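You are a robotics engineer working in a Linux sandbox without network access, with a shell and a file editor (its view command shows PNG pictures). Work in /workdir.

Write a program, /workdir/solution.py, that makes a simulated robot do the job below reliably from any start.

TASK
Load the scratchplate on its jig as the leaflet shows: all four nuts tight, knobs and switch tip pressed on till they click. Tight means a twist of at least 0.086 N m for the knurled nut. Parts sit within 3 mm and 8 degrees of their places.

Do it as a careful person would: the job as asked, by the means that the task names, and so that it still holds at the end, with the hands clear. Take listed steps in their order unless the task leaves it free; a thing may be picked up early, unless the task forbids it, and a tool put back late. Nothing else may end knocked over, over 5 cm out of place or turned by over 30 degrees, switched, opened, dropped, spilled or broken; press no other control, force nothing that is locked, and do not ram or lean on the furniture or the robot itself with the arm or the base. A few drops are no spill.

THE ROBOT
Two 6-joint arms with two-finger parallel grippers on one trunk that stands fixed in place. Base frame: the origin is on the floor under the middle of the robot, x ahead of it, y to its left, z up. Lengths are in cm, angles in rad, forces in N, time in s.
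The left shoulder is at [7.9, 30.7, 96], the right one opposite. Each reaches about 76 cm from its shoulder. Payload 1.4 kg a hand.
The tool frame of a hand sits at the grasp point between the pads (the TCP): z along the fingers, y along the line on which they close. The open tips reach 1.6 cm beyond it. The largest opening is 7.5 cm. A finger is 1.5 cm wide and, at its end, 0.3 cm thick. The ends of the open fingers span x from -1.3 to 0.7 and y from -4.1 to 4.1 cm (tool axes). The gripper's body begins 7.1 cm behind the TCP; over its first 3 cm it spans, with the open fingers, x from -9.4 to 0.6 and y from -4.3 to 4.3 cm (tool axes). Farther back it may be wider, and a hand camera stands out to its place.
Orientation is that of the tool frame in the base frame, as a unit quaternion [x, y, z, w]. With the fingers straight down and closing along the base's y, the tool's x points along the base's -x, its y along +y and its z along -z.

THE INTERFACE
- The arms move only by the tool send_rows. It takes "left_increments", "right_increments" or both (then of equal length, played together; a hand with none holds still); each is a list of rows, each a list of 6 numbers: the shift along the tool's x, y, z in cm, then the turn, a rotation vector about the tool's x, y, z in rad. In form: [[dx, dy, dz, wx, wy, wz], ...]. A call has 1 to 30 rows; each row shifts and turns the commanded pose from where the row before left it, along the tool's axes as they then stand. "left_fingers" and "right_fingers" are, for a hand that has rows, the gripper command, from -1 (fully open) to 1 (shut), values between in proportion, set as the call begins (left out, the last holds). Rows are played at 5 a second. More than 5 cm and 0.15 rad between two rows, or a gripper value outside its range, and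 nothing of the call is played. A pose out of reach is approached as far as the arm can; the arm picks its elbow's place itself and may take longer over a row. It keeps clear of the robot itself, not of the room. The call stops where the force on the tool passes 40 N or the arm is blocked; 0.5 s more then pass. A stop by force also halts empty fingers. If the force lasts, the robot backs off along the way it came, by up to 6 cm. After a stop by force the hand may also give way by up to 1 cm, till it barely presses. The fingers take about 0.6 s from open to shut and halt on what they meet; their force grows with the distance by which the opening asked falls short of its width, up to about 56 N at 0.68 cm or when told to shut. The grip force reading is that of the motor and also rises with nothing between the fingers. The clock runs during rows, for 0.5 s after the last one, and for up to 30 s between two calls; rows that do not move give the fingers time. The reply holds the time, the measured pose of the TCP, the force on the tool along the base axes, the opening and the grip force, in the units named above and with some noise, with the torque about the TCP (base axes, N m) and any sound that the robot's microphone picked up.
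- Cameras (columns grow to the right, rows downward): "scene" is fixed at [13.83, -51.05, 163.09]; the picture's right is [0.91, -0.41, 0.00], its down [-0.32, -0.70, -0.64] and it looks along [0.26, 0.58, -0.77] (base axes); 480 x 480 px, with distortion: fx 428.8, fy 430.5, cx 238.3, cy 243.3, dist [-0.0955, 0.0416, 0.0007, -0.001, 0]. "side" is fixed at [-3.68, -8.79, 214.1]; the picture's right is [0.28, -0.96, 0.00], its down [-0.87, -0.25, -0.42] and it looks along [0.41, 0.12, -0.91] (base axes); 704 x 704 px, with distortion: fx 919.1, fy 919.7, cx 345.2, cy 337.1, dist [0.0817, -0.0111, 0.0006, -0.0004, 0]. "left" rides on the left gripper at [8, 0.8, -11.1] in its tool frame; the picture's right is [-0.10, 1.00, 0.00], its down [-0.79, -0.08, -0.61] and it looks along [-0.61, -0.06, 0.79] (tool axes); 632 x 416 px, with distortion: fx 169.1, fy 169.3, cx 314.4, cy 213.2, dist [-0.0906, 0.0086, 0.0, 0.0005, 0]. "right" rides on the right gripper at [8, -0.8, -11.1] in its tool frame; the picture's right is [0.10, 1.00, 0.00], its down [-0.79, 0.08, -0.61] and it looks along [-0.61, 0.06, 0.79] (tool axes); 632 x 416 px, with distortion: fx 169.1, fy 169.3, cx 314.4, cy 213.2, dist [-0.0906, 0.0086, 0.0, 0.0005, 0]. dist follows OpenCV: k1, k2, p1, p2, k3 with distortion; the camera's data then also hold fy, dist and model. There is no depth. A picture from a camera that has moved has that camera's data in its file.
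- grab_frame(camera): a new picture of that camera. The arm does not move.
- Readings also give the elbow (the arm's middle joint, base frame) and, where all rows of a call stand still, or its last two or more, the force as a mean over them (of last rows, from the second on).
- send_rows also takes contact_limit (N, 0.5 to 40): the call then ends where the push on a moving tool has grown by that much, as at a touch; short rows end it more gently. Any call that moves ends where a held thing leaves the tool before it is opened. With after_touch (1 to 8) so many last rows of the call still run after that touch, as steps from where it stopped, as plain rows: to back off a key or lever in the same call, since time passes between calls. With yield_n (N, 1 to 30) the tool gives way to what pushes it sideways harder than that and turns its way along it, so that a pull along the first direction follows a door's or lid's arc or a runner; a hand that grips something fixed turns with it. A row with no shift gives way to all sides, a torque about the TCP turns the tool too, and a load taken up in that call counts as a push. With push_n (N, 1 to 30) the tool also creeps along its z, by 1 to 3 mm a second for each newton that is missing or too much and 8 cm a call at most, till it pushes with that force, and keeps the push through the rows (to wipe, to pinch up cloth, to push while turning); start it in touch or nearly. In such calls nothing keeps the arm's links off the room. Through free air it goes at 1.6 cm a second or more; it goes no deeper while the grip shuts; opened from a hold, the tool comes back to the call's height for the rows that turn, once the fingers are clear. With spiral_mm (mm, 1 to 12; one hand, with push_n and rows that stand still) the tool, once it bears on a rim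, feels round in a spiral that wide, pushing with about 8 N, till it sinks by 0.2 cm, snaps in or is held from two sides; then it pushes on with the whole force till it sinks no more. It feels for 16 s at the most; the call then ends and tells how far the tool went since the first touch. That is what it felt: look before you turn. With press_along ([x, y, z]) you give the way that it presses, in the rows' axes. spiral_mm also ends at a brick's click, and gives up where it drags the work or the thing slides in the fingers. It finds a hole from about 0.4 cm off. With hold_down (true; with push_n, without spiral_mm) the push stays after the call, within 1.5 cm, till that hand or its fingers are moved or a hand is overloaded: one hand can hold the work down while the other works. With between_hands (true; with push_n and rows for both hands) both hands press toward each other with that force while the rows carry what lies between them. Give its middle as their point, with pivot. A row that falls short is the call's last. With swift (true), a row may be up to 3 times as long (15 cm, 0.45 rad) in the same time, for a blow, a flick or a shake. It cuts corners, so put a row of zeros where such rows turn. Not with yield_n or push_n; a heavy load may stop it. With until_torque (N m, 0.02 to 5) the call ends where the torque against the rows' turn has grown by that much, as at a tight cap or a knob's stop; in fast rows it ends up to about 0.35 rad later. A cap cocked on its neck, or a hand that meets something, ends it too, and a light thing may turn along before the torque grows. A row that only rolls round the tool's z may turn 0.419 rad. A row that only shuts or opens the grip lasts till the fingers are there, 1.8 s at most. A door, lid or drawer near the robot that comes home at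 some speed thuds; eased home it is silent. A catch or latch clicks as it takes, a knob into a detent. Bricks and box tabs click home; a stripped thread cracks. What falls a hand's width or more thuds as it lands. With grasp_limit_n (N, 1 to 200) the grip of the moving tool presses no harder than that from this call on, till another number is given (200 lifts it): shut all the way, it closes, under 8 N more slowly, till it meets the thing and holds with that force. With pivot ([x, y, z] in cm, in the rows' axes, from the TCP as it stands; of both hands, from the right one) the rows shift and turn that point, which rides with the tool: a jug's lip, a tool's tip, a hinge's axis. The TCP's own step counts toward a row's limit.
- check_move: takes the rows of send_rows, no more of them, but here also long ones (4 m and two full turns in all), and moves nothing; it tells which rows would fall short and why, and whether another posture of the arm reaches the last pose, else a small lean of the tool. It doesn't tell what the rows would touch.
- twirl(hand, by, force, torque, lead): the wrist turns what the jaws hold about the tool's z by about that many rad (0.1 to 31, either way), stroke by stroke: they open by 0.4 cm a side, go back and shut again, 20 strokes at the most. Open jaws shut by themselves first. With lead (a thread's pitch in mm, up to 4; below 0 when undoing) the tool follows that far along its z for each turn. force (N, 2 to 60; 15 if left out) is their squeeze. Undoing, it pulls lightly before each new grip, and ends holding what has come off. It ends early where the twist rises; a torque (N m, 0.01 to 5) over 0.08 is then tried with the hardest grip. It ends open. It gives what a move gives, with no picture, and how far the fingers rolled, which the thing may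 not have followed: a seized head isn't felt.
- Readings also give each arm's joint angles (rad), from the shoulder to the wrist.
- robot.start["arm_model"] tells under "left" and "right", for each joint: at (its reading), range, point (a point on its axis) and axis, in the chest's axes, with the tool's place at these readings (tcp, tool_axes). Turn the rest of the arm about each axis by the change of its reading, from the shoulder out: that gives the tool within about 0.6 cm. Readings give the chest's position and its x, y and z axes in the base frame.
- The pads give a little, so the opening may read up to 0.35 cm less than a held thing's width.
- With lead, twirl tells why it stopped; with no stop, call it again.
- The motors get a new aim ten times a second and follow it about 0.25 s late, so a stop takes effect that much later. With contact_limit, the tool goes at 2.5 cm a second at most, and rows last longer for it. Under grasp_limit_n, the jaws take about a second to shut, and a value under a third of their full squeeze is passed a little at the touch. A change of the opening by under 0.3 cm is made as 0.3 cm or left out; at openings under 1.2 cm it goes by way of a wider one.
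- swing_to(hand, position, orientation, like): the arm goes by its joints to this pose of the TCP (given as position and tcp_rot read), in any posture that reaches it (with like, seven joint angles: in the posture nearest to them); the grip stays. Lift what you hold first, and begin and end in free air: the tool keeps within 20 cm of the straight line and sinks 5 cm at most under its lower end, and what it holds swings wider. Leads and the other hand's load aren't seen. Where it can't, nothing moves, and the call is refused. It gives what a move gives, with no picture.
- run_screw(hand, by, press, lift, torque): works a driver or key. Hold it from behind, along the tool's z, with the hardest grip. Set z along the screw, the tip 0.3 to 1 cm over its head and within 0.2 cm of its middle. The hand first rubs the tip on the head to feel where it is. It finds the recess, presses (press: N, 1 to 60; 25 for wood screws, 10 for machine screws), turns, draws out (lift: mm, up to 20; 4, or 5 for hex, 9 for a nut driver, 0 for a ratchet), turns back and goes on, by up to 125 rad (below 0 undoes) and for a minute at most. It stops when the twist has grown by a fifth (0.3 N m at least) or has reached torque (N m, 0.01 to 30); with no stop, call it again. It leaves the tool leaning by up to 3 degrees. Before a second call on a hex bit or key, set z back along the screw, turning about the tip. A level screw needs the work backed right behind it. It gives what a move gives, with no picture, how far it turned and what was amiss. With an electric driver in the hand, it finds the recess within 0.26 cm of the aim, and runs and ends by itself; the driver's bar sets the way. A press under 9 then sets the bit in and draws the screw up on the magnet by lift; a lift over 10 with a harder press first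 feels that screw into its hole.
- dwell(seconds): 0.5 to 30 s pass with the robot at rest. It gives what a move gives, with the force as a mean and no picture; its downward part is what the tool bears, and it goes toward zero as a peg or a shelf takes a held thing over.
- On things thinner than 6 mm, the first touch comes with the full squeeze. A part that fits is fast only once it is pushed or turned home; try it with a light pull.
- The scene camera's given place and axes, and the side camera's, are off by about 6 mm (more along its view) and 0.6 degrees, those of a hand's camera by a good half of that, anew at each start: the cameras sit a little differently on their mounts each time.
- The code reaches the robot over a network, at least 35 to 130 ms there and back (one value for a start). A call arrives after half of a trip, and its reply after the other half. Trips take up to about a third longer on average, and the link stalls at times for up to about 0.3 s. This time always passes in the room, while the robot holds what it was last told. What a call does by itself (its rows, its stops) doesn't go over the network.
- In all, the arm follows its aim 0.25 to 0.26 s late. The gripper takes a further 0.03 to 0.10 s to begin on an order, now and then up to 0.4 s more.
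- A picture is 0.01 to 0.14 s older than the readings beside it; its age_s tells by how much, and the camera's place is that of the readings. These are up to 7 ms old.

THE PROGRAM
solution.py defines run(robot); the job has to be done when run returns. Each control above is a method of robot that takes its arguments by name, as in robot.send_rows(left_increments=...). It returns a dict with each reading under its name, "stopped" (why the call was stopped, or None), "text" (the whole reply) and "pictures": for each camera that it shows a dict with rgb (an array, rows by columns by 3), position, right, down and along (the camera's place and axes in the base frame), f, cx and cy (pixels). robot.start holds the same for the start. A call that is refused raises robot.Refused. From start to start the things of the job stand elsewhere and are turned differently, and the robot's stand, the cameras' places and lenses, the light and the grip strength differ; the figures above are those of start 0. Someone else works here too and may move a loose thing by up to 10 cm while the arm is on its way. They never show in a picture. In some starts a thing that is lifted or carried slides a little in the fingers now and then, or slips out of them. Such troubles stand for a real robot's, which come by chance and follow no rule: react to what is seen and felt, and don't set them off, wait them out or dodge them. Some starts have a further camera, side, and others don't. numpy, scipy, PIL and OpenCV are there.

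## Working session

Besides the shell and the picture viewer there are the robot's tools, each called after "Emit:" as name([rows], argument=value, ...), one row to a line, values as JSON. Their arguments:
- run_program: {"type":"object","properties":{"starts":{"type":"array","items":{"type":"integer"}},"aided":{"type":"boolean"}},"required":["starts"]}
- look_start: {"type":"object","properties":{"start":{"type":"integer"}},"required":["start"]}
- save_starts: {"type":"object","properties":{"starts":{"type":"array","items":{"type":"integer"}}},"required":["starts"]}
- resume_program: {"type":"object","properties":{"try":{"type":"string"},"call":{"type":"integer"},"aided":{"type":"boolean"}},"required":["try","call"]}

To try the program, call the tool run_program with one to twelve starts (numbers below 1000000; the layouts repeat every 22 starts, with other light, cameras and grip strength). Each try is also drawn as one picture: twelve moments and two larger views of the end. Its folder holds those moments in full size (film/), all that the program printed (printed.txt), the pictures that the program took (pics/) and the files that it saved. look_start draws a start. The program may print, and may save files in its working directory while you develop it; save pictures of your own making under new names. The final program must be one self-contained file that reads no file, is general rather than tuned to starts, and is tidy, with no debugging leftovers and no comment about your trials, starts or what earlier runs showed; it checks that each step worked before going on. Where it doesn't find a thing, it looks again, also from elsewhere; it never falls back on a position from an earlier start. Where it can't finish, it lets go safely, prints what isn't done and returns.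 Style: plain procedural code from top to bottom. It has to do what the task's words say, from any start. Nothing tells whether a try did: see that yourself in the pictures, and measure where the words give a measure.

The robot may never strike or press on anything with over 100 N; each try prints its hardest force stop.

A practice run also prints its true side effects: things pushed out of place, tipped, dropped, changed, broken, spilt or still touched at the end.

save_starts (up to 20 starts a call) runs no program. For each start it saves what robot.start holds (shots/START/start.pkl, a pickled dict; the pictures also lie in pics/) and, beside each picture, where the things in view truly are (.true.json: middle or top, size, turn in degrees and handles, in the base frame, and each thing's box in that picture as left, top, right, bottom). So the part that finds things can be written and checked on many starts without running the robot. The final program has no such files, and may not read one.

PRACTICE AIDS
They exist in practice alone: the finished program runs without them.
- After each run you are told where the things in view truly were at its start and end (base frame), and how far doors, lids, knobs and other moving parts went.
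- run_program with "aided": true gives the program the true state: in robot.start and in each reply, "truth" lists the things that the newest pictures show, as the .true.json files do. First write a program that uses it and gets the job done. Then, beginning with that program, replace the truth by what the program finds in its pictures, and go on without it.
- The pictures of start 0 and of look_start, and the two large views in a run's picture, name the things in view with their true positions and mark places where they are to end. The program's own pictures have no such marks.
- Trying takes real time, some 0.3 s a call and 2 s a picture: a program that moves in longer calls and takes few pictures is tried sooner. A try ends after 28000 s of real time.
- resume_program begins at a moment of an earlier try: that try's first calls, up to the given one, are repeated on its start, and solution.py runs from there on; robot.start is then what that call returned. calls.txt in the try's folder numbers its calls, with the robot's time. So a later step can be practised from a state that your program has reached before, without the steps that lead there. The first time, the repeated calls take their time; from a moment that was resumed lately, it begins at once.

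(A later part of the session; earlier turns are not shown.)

```bash
cd /workdir && ls && ls runs | tail -20 && wc -l src/*.py && cat src/a_core.py
```

```text
__pycache__
build.sh
dev
pics
runs
shots
solution.py
src
start0
v
023_start44
023_start48
023_start49
023_start50
023_start52
023_start57
023_start62
023_start64
024_start66
024_start67
024_start69
024_start70
024_start71
024_start72
024_start74
024_start76
024_start79
024_start84
024_start86
024_start87
   373 src/a_core.py
   331 src/b_see.py
   593 src/c_parts.py
   454 src/d_plan.py
   433 src/e_hands.py
   208 src/f_job.py
   167 src/g_fasten.py
    38 src/h_run.py
  2597 total
"""Load a scratchplate on its jig with two soft arms and their hand cameras.

Lengths are in cm. Poses are 4 x 4 matrices. The bench frame has its origin on
the bench top under the middle of the jig, x toward the pickup slots, y to the
left, z up. Each arm calibrates itself against the jig from its own pictures.
"""
import cv2
import numpy as np
from scipy.spatial import ConvexHull
from scipy.spatial.transform import Rotation

rad = np.radians
SIDE = {"left": 1, "right": -1}
BENCH_HEIGHT = 74.0
JIG_TOP = 2.6
FULL_OPENING = 7.5
TIP_CORNER = np.array([0.6, 0.0, 1.6])
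FOREARM = np.hypot(24.5, 6.0)
FOREARM_ANGLE = np.arctan2(6.0, 24.5)

state = {}


class Trouble(Exception):
    """A step did not work out."""


class Dropped(Trouble):
    """The held part has left the fingers."""


class Blocked(Trouble):
    """The arm could not go where it was to go."""


def note(*words):
    print(*words)


# ---------------------------------------------------------------- geometry

def turn(axis, angle):
    """Pose that turns about one axis; angle may be an array."""
    angle = np.asarray(angle, float)
    pose = np.zeros(angle.shape + (4, 4))
    i, j = (axis + 1) % 3, (axis + 2) % 3
    pose[..., 3, 3] = pose[..., axis, axis] = 1
    pose[..., i, i] = pose[..., j, j] = np.cos(angle)
    pose[..., j, i] = np.sin(angle)
    pose[..., i, j] = -np.sin(angle)
    return pose


def shift(x, y=None, z=0.0):
    """Pose that shifts by three numbers, by a vector or by an array of vectors."""
    way = np.asarray(x, float) if y is None else np.stack(np.broadcast_arrays(x, y, z), -1)
    pose = np.zeros(way.shape[:-1] + (4, 4)) + np.eye(4)
    pose[..., :3, 3] = way
    return pose


def flat(x, y, yaw, z=0.0):
    return shift(x, y, z) @ turn(2, yaw)


def to_pose(six):
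    pose = shift(six[:3])
    pose[:3, :3] = cv2.Rodrigues(np.array(six[3:6], float))[0]
    return pose


def to_six(pose):
    return np.concatenate([pose[..., :3, 3], Rotation.from_matrix(pose[..., :3, :3]).as_rotvec()], -1)


def inv(pose):
    return np.linalg.inv(pose)


def apply(pose, points):
    """Points moved by a pose, or one point moved by an array of poses."""
    if pose.ndim > 2:
        return pose[..., :3, :3] @ np.asarray(points, float) + pose[..., :3, 3]
    return np.asarray(points, float) @ pose[:3, :3].T + pose[:3, 3]


def wrap(angle, period=2 * np.pi):
    return (angle + period / 2) % period - period / 2


def yaw_of(pose):
    return np.arctan2(pose[..., 1, 0], pose[..., 0, 0])


def norm(vector):
    return float(np.linalg.norm(vector))


def jacobian(function, x, step=1e-5):
    value = function(x)
    return value, np.stack([(function(x + step * e) - value) / step for e in np.eye(len(x))], -1)


DOWN = turn(1, np.pi).round()


def hand_pose(corner, heading, lean, bank=0.0):
    """Tool pose with the fingers' lower corner at a point, leaning out along a heading."""
    return shift(corner) @ turn(2, heading) @ turn(1, -lean) @ turn(0, bank) @ DOWN @ shift(-TIP_CORNER)


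def hand_angles(pose):
    heading, pitch, bank = Rotation.from_matrix((pose @ DOWN)[:3, :3]).as_euler("ZYX")
    return np.array([heading, -pitch, bank])


def corner_of(pose):
    return apply(pose, TIP_CORNER)


# -------------------------------------------------------------- kinematics

LINKS = [(shift(0, 0, 0), 2, 0.0), (shift(2, 0, 0), 1, 0.0), (shift(0, 0, 26.4), 1, -np.pi / 2),
         (shift(24.5, 0, 6), 1, -np.pi / 2), (shift(0, 0, -7.4), 0, 0.0), (shift(0, 0, 0), 2, 0.0)]
WRIST = np.array([-4.4, 0, -16.63])
FLANGE = shift(WRIST) @ DOWN
CAMERA_MOUNT = {"left": to_pose([8.054, 0.787, -11.067, -0.4963, -0.5480, 1.6015]),
                "right": to_pose([8.035, -0.799, -11.053, -0.5338, -0.4840, 1.4154])}

# Arm errors: base (6), joint offsets (6), sag of the pitch joints (3), tool (6).
ERROR_SPREAD = np.array([1.5, 1.5, 1.0, 0.006, 0.006, 0.02, 0.015, 0.015, 0.015, 0.035, 0.035, 0.035,
                         0.01, 0.01, 0.01, 0.1, 0.1, 0.1, 0.005, 0.005, 0.005])


def forward(hand, joints):
    pose = shift(6, 30 * SIDE[hand], 96)
    for i, (link, axis, zero) in enumerate(LINKS):
        pose = pose @ link @ turn(axis, joints[..., i] + zero)
    return pose @ FLANGE


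def inverse(hand, pose):
    """Joint angles for read poses, and by how much the arm is too short for them."""
    x, y, z = np.moveaxis(apply(pose, WRIST) - [6, 30 * SIDE[hand], 96], -1, 0)
    azimuth = np.arctan2(y, x)
    local = turn(2, -azimuth) @ pose
    swing = np.arcsin(np.clip(local[..., 1, 2], -1, 1))
    pitch = np.arctan2(local[..., 0, 2], -local[..., 2, 2])
    roll = yaw_of(turn(0, -swing) @ turn(1, pitch) @ local @ DOWN)
    out, up = np.hypot(x, y) - 2 - 7.4 * np.sin(pitch), z + 7.4 * np.cos(pitch)
    span = np.hypot(out, up)
    bend = np.arccos(np.clip((span ** 2 - 26.4 ** 2 - FOREARM ** 2) / (2 * 26.4 * FOREARM), -1, 1))
    shoulder = np.pi / 2 - np.arctan2(up, out) - np.arctan2(FOREARM * np.sin(bend), 26.4 + FOREARM * np.cos(bend))
    elbow = bend + FOREARM_ANGLE
    return np.stack([azimuth, shoulder, elbow, np.pi - shoulder - elbow - pitch, swing, roll], -1), span - 26.4 - FOREARM


def correction(hand, joints, errors):
    """What lies between the read tool pose and the true one, in the tool frame."""
    pitches = np.cumsum(joints[..., 1:4], -1)
    hand_load = np.sin(pitches[..., 2])
    forearm_load = np.sin(pitches[..., 1] - FOREARM_ANGLE) + 0.35 * hand_load
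    bent = joints + errors[6:12]
    bent[..., 1:4] += errors[12:15] * np.stack(
        [np.sin(pitches[..., 0]) + 0.6 * forearm_load, forearm_load, hand_load], -1)
    return inv(forward(hand, joints)) @ forward(hand, bent) @ to_pose(errors[15:21])


def true_pose(hand, read):
    """Bench pose of the tool for a read pose."""
    arm = state[hand]
    base = inv(state["bench"] @ to_pose(arm["errors"][:6]))
    return base @ read @ correction(hand, inverse(hand, read)[0], arm["errors"]) @ arm["drift"]


def read_pose(hand, pose):
    """The pose that the arm has to read for the tool to be at a bench pose."""
    arm = state[hand]
    wanted = read = state["bench"] @ to_pose(arm["errors"][:6]) @ pose @ inv(arm["drift"])
    for _ in range(3):
        read = wanted @ inv(correction(hand, inverse(hand, read)[0], arm["errors"]))
    return read


def slack(hand, read):
    """Room left to the nearest limit of the arm, in rad; below zero is out of reach."""
    joints, short = inverse(hand, read)
    _, shoulder, elbow, pitch, swing, roll = np.moveaxis(joints, -1, 0)
    return np.min([elbow - 0.52 - 0.05 * np.maximum(short, 0), 2.85 - elbow, shoulder + 0.7, 1.50 - abs(pitch),
                   1.45 - abs(swing), 2.03 - abs(roll)], 0)


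def reach(hand, pose):
    return slack(hand, read_pose(hand, pose))


def calibrate(hand):
    """Fit the arm's errors to all camera poses that were measured against the jig."""
    arm = state[hand]
    sights = arm["sights"][:12] + arm["sights"][12:][-60:]
    reads, cameras, weights = (np.array(column) for column in zip(*sights))
    joints = np.array([inverse(hand, read)[0] for read in reads])
    seen = inv(cameras)

    def misses(errors):
        tool = inv(state["bench"] @ to_pose(errors[:6])) @ reads @ correction(hand, joints, errors)
        return np.einsum("nij,nj->ni", weights, to_six(seen @ tool @ arm["mount"]))

    for _ in range(3):
        miss, slope = jacobian(misses, arm["errors"])
        trust = 1 / np.sqrt(1 + (miss ** 2).sum(1) / 20) if len(sights) > 3 else np.ones(len(sights))
        rows = (slope * trust[:, None, None]).reshape(-1, len(ERROR_SPREAD))
        arm["errors"] = arm["errors"] - np.linalg.solve(
            rows.T @ rows + np.diag(ERROR_SPREAD ** -2),
            rows.T @ (miss * trust[:, None]).ravel() + arm["errors"] / ERROR_SPREAD ** 2)


# ------------------------------------------------------------------ motion

SHAKE = np.array([0.004, 0.004, -0.007, 0.008, 0.009, 0.009])
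LEAD_LIMIT = np.array([2.0, 2.0, 2.0, 0.08, 0.08, 0.08])
STIFFNESS = np.array([32000, 32000, 32000, 4000, 4000, 4000])  # of the joints, in N cm per rad


def reading(hand, name):
    return state["reply"][hand + "_" + name]


def measured(hand):
    pose = shift(reading(hand, "position"))
    pose[:3, :3] = Rotation.from_quat(reading(hand, "tcp_rot")).as_matrix()
    return pose


def where(hand):
    """Bench pose of the tool, by the readings."""
    return true_pose(hand, measured(hand))


def play(hand, reads, opening=None, **options):
    """Send the tool through a list of read poses; False if it was stopped."""
    arm = state[hand]
    if opening is not None:
        options[hand + "_fingers"] = float(np.clip(1 - 2 * opening / FULL_OPENING, -1, 1))
    for first in range(0, len(reads), 30):
        rows = []
        for read in reads[first:first + 30]:
            rows.append(to_six(inv(arm["command"]) @ read).tolist())
            arm["command"] = read
        state["reply"] = state["robot"].send_rows(**{hand + "_increments": rows}, **options)
        state["heard"] += [line for line in state["reply"]["text"].split("\n") if "heard" in line]
        if state["reply"]["stopped"] or "out of reach" in state["reply"]["text"]:
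            arm.update(command=measured(hand), aim=where(hand), doubt=9.0)
            if arm["held"] and "left the tool" in state["reply"]["text"]:
                raise Dropped(hand)
            return False
    return True


def between(start, end, step):
    """Tool poses from one to another, the fingertips going straight."""
    a, b = corner_of(start), corner_of(end)
    angles, change = hand_angles(start), wrap(hand_angles(end) - hand_angles(start))
    count = int(np.ceil(max(norm(b - a) / step, norm(change) / 0.12, 1)))
    shares = np.arange(1, count + 1)[:, None] / count
    return list(hand_pose(a + (b - a) * shares, *(angles + change * shares).T))


def fine_steps(hand, start, reads):
    """The same path with no row longer than the robot allows, and slower where the arm is nearly stretched."""
    path = []
    for read in reads:
        six, elbows = to_six(inv(start) @ read), inverse(hand, np.array([start, read]))[0][:, 2]
        bending = abs(elbows[1] - elbows[0]) / np.interp(elbows.min(), (0.6, 1.3), (0.03, 0.15))
        count = int(np.ceil(max(norm(six[:3]) / 4.5, norm(six[3:]) / 0.145, bending, 1)))
        path += [start @ to_pose(six * k / count) for k in range(1, count)] + [read]
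        start = read
    return path


def shaken(hand, read, count=6, size=0.8):
    """A dying shake of all joints, which frees them from their friction."""
    joints = inverse(hand, read)[0]
    rest = inv(forward(hand, joints)) @ read
    return [forward(hand, joints + SHAKE * share * (-1) ** k) @ rest
            for k, share in enumerate(np.linspace(size, 0.15, count))] + [read]


def commands(hand, poses):
    """What the arm has to be told for the tool to come to rest at bench poses."""
    arm = state[hand]
    reads = read_pose(hand, np.array(poses))
    if slack(hand, reads).min() < min(-0.12, slack(hand, arm["command"]) - 0.05):
        raise Blocked("a pose is out of reach")
    return shift(arm["lead"][:3]) @ reads @ to_pose([0, 0, 0, *arm["lead"][3:]])


def move(hand, *poses, step=3.0, wait=0, shake=0, rest=0, **options):
    """Move through bench poses. step is the way per row; wait, shake and rest are rows before and after."""
    arm = state[hand]
    path, last = [], arm["aim"]
    for pose in poses:
        path += between(last, pose, step)
        last = pose
    reads = fine_steps(hand, arm["command"], commands(hand, path))
    way = norm(corner_of(last) - corner_of(arm["aim"])) + 10 * norm(wrap(hand_angles(last) - hand_angles(arm["aim"])))
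    if shake:
        reads += shaken(hand, reads[-1], shake)
    arm.update(aim=last, hurried=not shake and rest < 3 and way > 1, doubt=arm["doubt"] + 0.03 + (way / 8) ** 2)
    return play(hand, [arm["command"]] * wait + reads + reads[-1:] * rest, **options)


def give(hand, read):
    """How the joints give way to one newton from below at the fingertips, and by how much these then rise."""
    levers = jacobian(lambda joints: corner_of(forward(hand, joints))[2], inverse(hand, read)[0])[1]
    return levers / STIFFNESS, levers @ (levers / STIFFNESS)


def glide(hand, poses, depths=0.0, shake=0.8):
    """Go through bench poses, one a row, with the joints kept loose.

    With a depth the tool is sent that far beyond the pose, in the way that makes the soft arm press straight down."""
    arm = state[hand]
    reads = commands(hand, poses)
    joints, (bending, rise) = inverse(hand, reads)[0], give(hand, reads[-1])
    reads = reads @ inv(forward(hand, joints)) @ forward(hand, joints - np.outer(depths, bending) / rise)
    loose = [shaken(hand, read, 1, shake * (-1) ** k)[0] for k, read in enumerate(reads)]
    arm["aim"], arm["hurried"] = poses[-1], False
    return play(hand, fine_steps(hand, arm["command"], loose + shaken(hand, reads[-1], 3, 0.7 * shake)))


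def lag(hand):
    """By how much the tool falls short of its aim: a shift in base axes and a turn in its own."""
    wanted, got = read_pose(hand, state[hand]["aim"]), measured(hand)
    return np.concatenate([wanted[:3, 3] - got[:3, 3], to_six(inv(got) @ wanted)[3:]])


def learn(hand, most=1.0):
    """Add the lag of a tool in free air to the lead of its commands. Each move ends with some scatter, so average."""
    arm = state[hand]
    gain = min(most, arm["doubt"] / (arm["doubt"] + 1))
    arm["lead"] = np.clip(arm["lead"] + gain * lag(hand), -LEAD_LIMIT, LEAD_LIMIT)
    arm["doubt"] = gain


def settle(hand, *poses, within=0.1, tries=3, **options):
    """Move through poses in free air, and try the last one again till the readings agree with it."""
    for _ in range(tries):
        if not move(hand, *poses, shake=4, **options):
            return False
        miss = lag(hand)
        learn(hand)
        if norm(miss[:3] * [1, 1, 0.6]) < within and norm(miss[3:]) < within / 6:
            break
        poses, options = poses[-1:], {}
    return True


def fingers(hand, opening, force=200.0, rows=3):
    """Set the opening; at zero the fingers shut with the given force. Returns the opening read."""
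    play(hand, [state[hand]["command"]] * rows, opening, grasp_limit_n=float(force))
    return reading(hand, "gripper_width")


def begin(robot):
    state.clear()
    state.update(robot=robot, reply=robot.start, heard=[], bench=shift(0, 0, BENCH_HEIGHT), parts=[], wall=np.inf,
                 ground=0.0)
    for hand in SIDE:
        state[hand] = dict(errors=np.zeros(len(ERROR_SPREAD)), drift=np.eye(4), command=measured(hand), lead=np.zeros(6),
                           doubt=9.0, mount=CAMERA_MOUNT[hand], sights=[], finger_edges=[], hurried=False, held=None,
                           parked=False, practised=False, barred=[])
        state[hand]["aim"] = where(hand)
```

```bash
cd /workdir && cat src/b_see.py
```

```text
# ---------------------------------------------------------------- pictures

EDGE_BLEED = 0.2


def project(view, points):
    """Pixels of points given in the camera's frame."""
    k1, k2, p1, p2 = view["dist"][:4]
    depth = np.maximum(points[..., 2], 1e-3)
    x, y = points[..., 0] / depth, points[..., 1] / depth
    r2 = np.minimum(x * x + y * y, 12)
    gain = 1 + k1 * r2 + k2 * r2 * r2
    return np.stack([(x * gain + 2 * p1 * x * y + p2 * (r2 + 2 * x * x)) * view["f"] + view["cx"],
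                     (y * gain + p1 * (r2 + 2 * y * y) + 2 * p2 * x * y) * view["fy"] + view["cy"]], -1)


def pixels(view, points):
    """Pixels of bench points."""
    return project(view, apply(inv(view["pose"]), points))


def in_frame(view, spots, border=4):
    height, width = view["rgb"].shape[:2]
    return ((spots[..., 0] > border) & (spots[..., 0] < width - 1 - border)
            & (spots[..., 1] > border) & (spots[..., 1] < height - 1 - border))


def sample(image, spots, method=cv2.INTER_CUBIC):
    grid = np.clip(spots, -1e4, 1e4).astype(np.float32).reshape(len(spots), -1, 2)
    values = cv2.remap(image, grid, None, method, borderMode=cv2.BORDER_REPLICATE)
    return values.reshape(spots.shape[:-1] + image.shape[2:])


def make_view(picture):
    view = {key: picture[key] for key in ("rgb", "f", "cx", "cy")}
    view["fy"] = picture.get("fy", picture["f"])
    view["dist"] = np.array(picture.get("dist", np.zeros(5)), float)
    view["soft"] = cv2.GaussianBlur(picture["rgb"].astype(np.float32), (0, 0), 0.7)
    u, _, v = np.linalg.svd(np.array([picture["right"], picture["down"], picture["along"]]).T)
    view["given"] = shift(picture["position"])
    view["given"][:3, :3] = u @ v
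    view["pose"] = inv(state["bench"]) @ view["given"]
    view["hidden"] = np.zeros(picture["rgb"].shape[:2], np.uint8)
    return view


def find_edges(image, spots, normals, span):
    """The steepest fall of brightness along each normal: its place and its steepness."""
    steps = np.arange(-span - 1, span + 1.01, 0.5)
    profile = sample(image, spots[:, None] + steps[None, :, None] * normals[:, None])
    fall, steps = profile[:, :-2] - profile[:, 2:], steps[1:-1]
    best = np.clip(np.argmax(fall * np.exp(-0.3 * (steps / span) ** 2), 1), 1, len(steps) - 2)
    before, peak, after = (fall[np.arange(len(best)), best + k] for k in (-1, 0, 1))
    offset = steps[best] + 0.5 * np.clip(0.5 * (before - after) / np.minimum(before - 2 * peak + after, -1e-6), -1, 1)
    return spots + offset[:, None] * normals, np.where(abs(offset) < span, peak, 0)


def edge_normals(view, pose, points, along, outward):
    """Pixels of edge points and the picture's normals there, pointing the outward way."""
    spots = project(view, apply(pose, points))
    tangent = project(view, apply(pose, points + 0.01 * along)) - spots
    normals = tangent[:, ::-1] * [1, -1] / (np.linalg.norm(tangent, axis=1, keepdims=True) + 1e-12)
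    side = ((project(view, apply(pose, points + 0.01 * outward)) - spots) * normals).sum(1)
    return spots, normals * np.sign(side)[:, None]


# ------------------------------------------------------------- own fingers

FINGER_EDGES = [((-0.49, 0.0, 1.57), (-1.88, 0.0, -0.03), 8, (0, -1, 0)),
                ((-1.88, 0.0, -0.03), (-5.13, 0.24, -3.59), 6, (0, -1, 0)),
                ((0.64, 0.28, 1.6), (0.64, 0.76, -1.16), 8, (0, 1, 0)),
                ((0.64, 0.76, -1.16), (0.66, 2.28, -4.84), 16, (0, 1, 0)),
                ((0.6, 0.0, 1.58), (-0.49, 0.0, 1.57), 2, (0, -1, 0)),
                ((0.6, 0.1, 1.59), (0.63, 0.18, 1.59), 1, (0, 0, 1))]
FINGER_BLOCKS = [[(0.62, 0, 1.6), (0.62, 0.28, 1.6), (-0.5, 0, 1.6), (0.64, 0.76, -1.16), (0.64, 0, -1.16),
                  (-2.9, 0.07, -1.16)],
                 [(0.64, 0.76, -1.16), (0.64, 0, -1.16), (-2.9, 0.07, -1.16), (0.66, 2.3, -4.84),
                  (0.66, 2.6, -6.7), (-7.5, 0.3, -6.0), (-7.5, 2.6, -7.0)]]
BODY_BLOCKS = [[(x, y, z) for x, z in ((0.7, -6.6), (-9.4, -7), (0.9, -10.4)) for y in (-4.9, 4.9)],
               [(x, y, z) for x in (-7.5, -1.0) for y in (-3.0, 3.0) for z in (-10, -15)]]


def on_finger(points, side, opening):
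    return np.asarray(points, float) * [1, side, 1] + [0, side * opening / 2, 0]


def fit_mount(hand, view, opening):
    """Refine where the camera sits on the hand from the outline of the empty fingers."""
    arm = state[hand]
    points, along, outward = [], [], []
    for side in (1, -1):
        for start, end, count, way in FINGER_EDGES:
            start, end = on_finger([start, end], side, opening)
            for share in (np.arange(count) + 0.8) / (count + 0.6):
                points.append(start + share * (end - start))
                along.append(end - start)
                outward.append(np.multiply(way, [1, side, 1]))
    points, along, outward = np.array(points), np.array(along), np.array(outward)
    grey = view["soft"].mean(2)
    spread = np.array([0.25, 0.25, 0.35, 0.004, 0.004, 0.004])
    offset = to_six(inv(CAMERA_MOUNT[hand]) @ arm["mount"])
    for span in (3, 2) if len(arm["finger_edges"]) > 2 else (10, 7, 5, 3, 2):
        spots, normals = edge_normals(view, inv(arm["mount"]), points, along, outward)
        found, steep = find_edges(-grey, spots, normals, span)
        good = (steep > 5) & (sample(grey, found - 1.6 * normals) < 80)
        edges = arm["finger_edges"] + [(points[good], found[good], normals[good])]
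        known, seen, ways = (np.vstack(column) for column in zip(*edges))

        def misses(six):
            spots = project(view, apply(inv(CAMERA_MOUNT[hand] @ to_pose(six)), known))
            return ((spots - seen) * ways).sum(1) - EDGE_BLEED

        for _ in range(3):
            miss, slope = jacobian(misses, offset)
            weight = 4 / (1 + (miss / max(0.3, span / 5)) ** 2) / np.sqrt(len(edges))
            offset = offset - np.linalg.solve(slope.T @ (weight[:, None] * slope) + np.diag(spread ** -2),
                                              slope.T @ (weight * miss) + offset / spread ** 2)
        arm["mount"] = CAMERA_MOUNT[hand] @ to_pose(offset)
    arm["finger_edges"] = edges


def hand_mask(hand, view, opening):
    """Pixels that the hand itself covers."""
    mask = np.zeros(view["rgb"].shape[:2], np.uint8)
    blocks = [on_finger(block, side, opening) for block in FINGER_BLOCKS for side in (1, -1)] + BODY_BLOCKS
    for block in blocks:
        spots = project(view, apply(inv(state[hand]["mount"]), block))
        cv2.fillConvexPoly(mask, cv2.convexHull(np.round(spots * 16).astype(np.int32)), 1, shift=4)
    return cv2.dilate(mask, np.ones((3, 3), np.uint8))


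# ----------------------------------------------------------------- the jig

SLOTS = [(2.5, 7.6), (2.5, 2.0), (2.5, -3.6)]
STUDS = [(-4.8, 4.8), (-4.8, 0.0), (-4.8, -4.8), (-3.6, -9.5)]


def oblong(length, width, radius=0.0, middle=(0, 0), count=5):
    """Outline of a rectangle with round corners, anticlockwise."""
    outline = []
    for k, (sx, sy) in enumerate(((1, 1), (-1, 1), (-1, -1), (1, -1))):
        for angle in (k + np.linspace(0, 1, count if radius else 1)) * np.pi / 2:
            point = (sx * (length / 2 - radius) + radius * np.cos(angle), sy * (width / 2 - radius) + radius * np.sin(angle))
            if not outline or min(norm(np.subtract(point, outline[i])) for i in (0, -1)) > 1e-6:
                outline.append(point)
    return np.array(outline) + middle


def disc(diameter, middle=(0, 0), count=24):
    angles = np.arange(count) * 2 * np.pi / count
    return np.c_[np.cos(angles), np.sin(angles)] * diameter / 2 + middle


def pot_pocket(middle):
    angles = np.linspace(-1.78, 1.78, 15)
    return np.vstack([np.c_[np.cos(angles), np.sin(angles)] * 1.235, [(-1.945, 0.845), (-1.945, -0.845)]]) + middle


JIG_OUTLINE = oblong(18.0, 26.6, 0.86)
POCKETS = ([oblong(8.44, 2.49, 1.245, slot, 7) for slot in SLOTS]
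           + [oblong(1.7, 1.9, 0, STUDS[0]), pot_pocket(STUDS[1]), pot_pocket(STUDS[2]), oblong(2.48, 1.99, 0, STUDS[3])])


def edge_points(outline, height, spacing, sign=1):
    """Points, tangents and outward normals along an anticlockwise outline."""
    rows = []
    for start, end in zip(outline, np.roll(outline, -1, 0)):
        length = norm(end - start)
        dx, dy = (end - start) / length
        count = max(1, int(round(length / spacing)))
        for share in (np.arange(count) + 0.75) / (count + 0.5):
            rows.append([[*(start + share * (end - start)), height], [dx, dy, 0], [sign * dy, -sign * dx, 0]])
    return np.array(rows)


JIG_EDGES = np.vstack([edge_points(JIG_OUTLINE, JIG_TOP, 0.55)]
                      + [edge_points(pocket, JIG_TOP, 0.45, -1) for pocket in POCKETS])


def track_jig(view, pose, spans, spread, edges=JIG_EDGES):
    """Camera pose from the jig's edges: the pose, its information matrix, the edges that agree and that show."""
    points, along, outward = edges.transpose(1, 0, 2)
    red, warmth = view["soft"][..., 0].copy(), view["soft"][..., 0] - view["soft"][..., 2]
    hidden = cv2.dilate(view["hidden"], np.ones((5, 5), np.uint8))
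    offset = np.zeros(6)
    for span in spans:
        into = inv(pose @ to_pose(offset))
        spots, normals = edge_normals(view, into, points, along, outward)
        found, steep = find_edges(red, spots, normals, span)
        inside = sample(red, found - 2 * normals)
        usable = (apply(into, points)[:, 2] > 1) & in_frame(view, spots) & (sample(hidden, spots, cv2.INTER_NEAREST) == 0)
        good = usable & (steep > 6) & (sample(warmth, found - 2 * normals) > 0.27 * inside)
        if good.sum() < 25:
            return pose, np.zeros((6, 6)), 0, int(usable.sum())

        def misses(six):
            spots = project(view, apply(inv(pose @ to_pose(six)), points[good]))
            return ((spots - found[good]) * normals[good]).sum(1) + EDGE_BLEED

        for _ in range(3):
            miss, slope = jacobian(misses, offset)
            weight = 4 / (1 + (miss / max(0.3, span / 6)) ** 2)
            information = slope.T @ (weight[:, None] * slope)
            offset = offset - np.linalg.solve(information + np.diag(spread ** -2),
                                              slope.T @ (weight * miss) + offset / spread ** 2)
    return pose @ to_pose(offset), information, int((abs(miss) < 0.7).sum()), int(usable.sum())


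def catch_jig(view, pose, edges=JIG_EDGES):
    """Like track_jig, but from a camera pose that may be several degrees off."""
    points, _, outward = edges.transpose(1, 0, 2)
    soft = cv2.GaussianBlur(view["soft"], (0, 0), 1.4)
    woodiness = np.clip(soft[..., 0] - soft[..., 2], 0, None) * soft[..., 0]
    sides = np.stack([apply(inv(pose), points + k * outward) for k in (-0.5, 0.5)])
    scores = []
    for a in np.linspace(-0.16, 0.16, 19):
        for b in np.linspace(-0.16, 0.16, 19):
            for c in (-0.08, 0.0, 0.08):
                values = sample(woodiness, project(view, apply(to_pose([0, 0, 0, a, b, c]), sides)), cv2.INTER_LINEAR)
                scores.append(((values[0] - values[1]).sum(), (a, b, c)))
    spread = np.array([3, 3, 3, 0.2, 0.2, 0.2])
    fits = [track_jig(view, pose @ inv(to_pose([0, 0, 0, *angles])), (12, 8, 6, 4, 3, 2, 2), spread, edges)
            for _, angles in sorted(scores, reverse=True)[:4]]
    return max(fits, key=lambda fit: fit[2])


def look(hand, steady=True):
    """A picture of a hand's camera, with its bench pose and that of the tool. steady: the hand touches nothing."""
    arm = state[hand]
    if arm["hurried"]:
        state["reply"], arm["hurried"] = state["robot"].dwell(seconds=0.5), False
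    view = make_view(state["robot"].grab_frame(camera=hand)["pictures"][hand])
    view["hand"], view["opening"] = hand, reading(hand, "gripper_width")
    if arm["held"] is None and view["opening"] > 4.5 and len(arm["finger_edges"]) < 10:
        fit_mount(hand, view, view["opening"])
    view["mount"], view["hidden"] = arm["mount"], hand_mask(hand, view, view["opening"])
    view["read"] = view["given"] @ inv(CAMERA_MOUNT[hand])
    view["read"][:3, 3] = reading(hand, "position")
    arm["drift"] = np.eye(4)
    view["pose"] = true_pose(hand, view["read"]) @ arm["mount"]
    locate(view, steady)
    return view


def locate(view, steady):
    """Correct a view's pose by the jig, where that shows, and teach the arm from it."""
    hand, arm = view["hand"], state[view["hand"]]
    carry(hand, view["pose"] @ inv(arm["mount"]))
    shown = np.ones(len(JIG_EDGES), bool)
    for planes in solids(state["parts"]):
        shown &= ~behind(JIG_EDGES[:, 0], view["pose"][:3, 3], planes, -0.15)
    if len(arm["sights"]) < 3:
        pose, information, agreeing, usable = catch_jig(view, view["pose"], JIG_EDGES[shown])
    else:
        spread = np.array([0.1, 0.1, 0.08, 0.004, 0.004, 0.004]) * max(1, 20 / len(arm["sights"]))
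        pose, information, agreeing, usable = track_jig(view, view["pose"], (5, 3, 2, 2), spread, JIG_EDGES[shown])
    view["fixed"], view["agree"] = agreeing > max(40 if arm["sights"] else 90, 0.65 * usable), (agreeing, usable)
    if view["fixed"]:
        view["pose"] = pose
        if steady:
            cover = inv(information + np.eye(6)) + np.diag(np.array([0.05, 0.05, 0.05, 0.0015, 0.0015, 0.0015]) ** 2)
            arm["sights"].append((view["read"], pose, np.linalg.cholesky(inv(cover)).T))
            calibrate(hand)
        arm["drift"] = inv(true_pose(hand, view["read"])) @ pose @ inv(arm["mount"])
    view["tool"] = view["pose"] @ inv(arm["mount"])
    carry(hand, view["tool"])


def from_above(view, height, xs, ys):
    """The picture laid out on a level plane, rows along x, and where it is valid."""
    grid = np.stack([*np.meshgrid(xs, ys, indexing="ij"), np.full((len(xs), len(ys)), height)], -1)
    points = apply(inv(view["pose"]), grid)
    spots = project(view, points)
    valid = (points[..., 2] > 1) & in_frame(view, spots, 1) & (sample(view["hidden"], spots, cv2.INTER_NEAREST) == 0)
    return sample(view["soft"], spots, cv2.INTER_LINEAR), valid


def jig_guesses(view):
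    """Scored places (x, y, yaw) where the view shows something like the jig."""
    cell = 0.5
    xs, ys = np.arange(5, 105, cell), np.arange(-70, 90, cell)
    image, valid = from_above(view, JIG_TOP, xs, ys)
    wood = ((image[..., 0] > 1.45 * image[..., 2]) & (image[..., 0] > 1.03 * image[..., 1])
            & (image[..., 1] > 0.68 * image[..., 0]) & (image[..., 0] > 100))
    evidence = np.where(valid, np.where(wood, 1.0, -1.0), 0).astype(np.float32)
    guesses = []
    for yaw in np.arange(-np.pi, np.pi, rad(6)):
        stencil = np.zeros((81, 81), np.float32)
        for outlines, value in (([oblong(22, 30.6, 2)], -1.2), ([JIG_OUTLINE], 1), (POCKETS, -3)):
            for outline in outlines:
                spots = outline @ turn(2, yaw)[:2, :2].T / cell + 40
                cv2.fillConvexPoly(stencil, np.round(spots[:, ::-1] * 16).astype(np.int32), value, shift=4)
        scores = cv2.filter2D(evidence, -1, stencil - 0.15 * (stencil > 0), borderType=cv2.BORDER_CONSTANT)
        i, j = np.unravel_index(np.argmax(scores), scores.shape)
        guesses.append((float(scores[i, j]), xs[i], ys[j], yaw))
    return sorted(guesses, reverse=True)[:2]


def set_bench(pose):
    aims = {hand: read_pose(hand, state[hand]["aim"]) for hand in SIDE}
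    state["bench"] = pose
    for hand in SIDE:
        state[hand]["aim"] = true_pose(hand, aims[hand])


def find_jig():
    """Set the bench frame: guess from all cameras, confirm with the left hand's."""
    robot, level = state["robot"], shift(0, 0, BENCH_HEIGHT)
    fixed = [name for name in robot.start["pictures"] if name not in SIDE]
    for corner, heading in (((40, 26, 19), 0.0), ((34, 20, 20), -0.35), ((32, 28, 20), 0.45), ((46, 18, 20), -0.2)):
        set_bench(level)
        move("left", hand_pose(corner, heading, 0.35), rest=3)
        views = [make_view(robot.grab_frame(camera=name)["pictures"][name]) for name in fixed]
        view = make_view(robot.grab_frame(camera="left")["pictures"]["left"])
        fit_mount("left", view, reading("left", "gripper_width"))
        view["hidden"] = hand_mask("left", view, reading("left", "gripper_width"))
        for _, x, y, yaw in sorted(sum((jig_guesses(one) for one in views + [view]), []), reverse=True):
            bench = level @ flat(x, y, yaw)
            pose, _, agreeing, usable = catch_jig(view, inv(bench) @ view["given"])
            if agreeing > max(150, 0.55 * usable):
                for one in views:
                    seen, _, count, _ = track_jig(one, inv(bench) @ one["given"], (4, 3, 2, 2),
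                                                  np.array([1, 1, 1, 0.03, 0.03, 0.05]))
                    if count > 200:
                        found = one["given"] @ inv(seen)
                        bench = level @ flat(found[0, 3], found[1, 3], yaw_of(found))
                set_bench(bench)
                return
    raise Trouble("the jig was not found")
```

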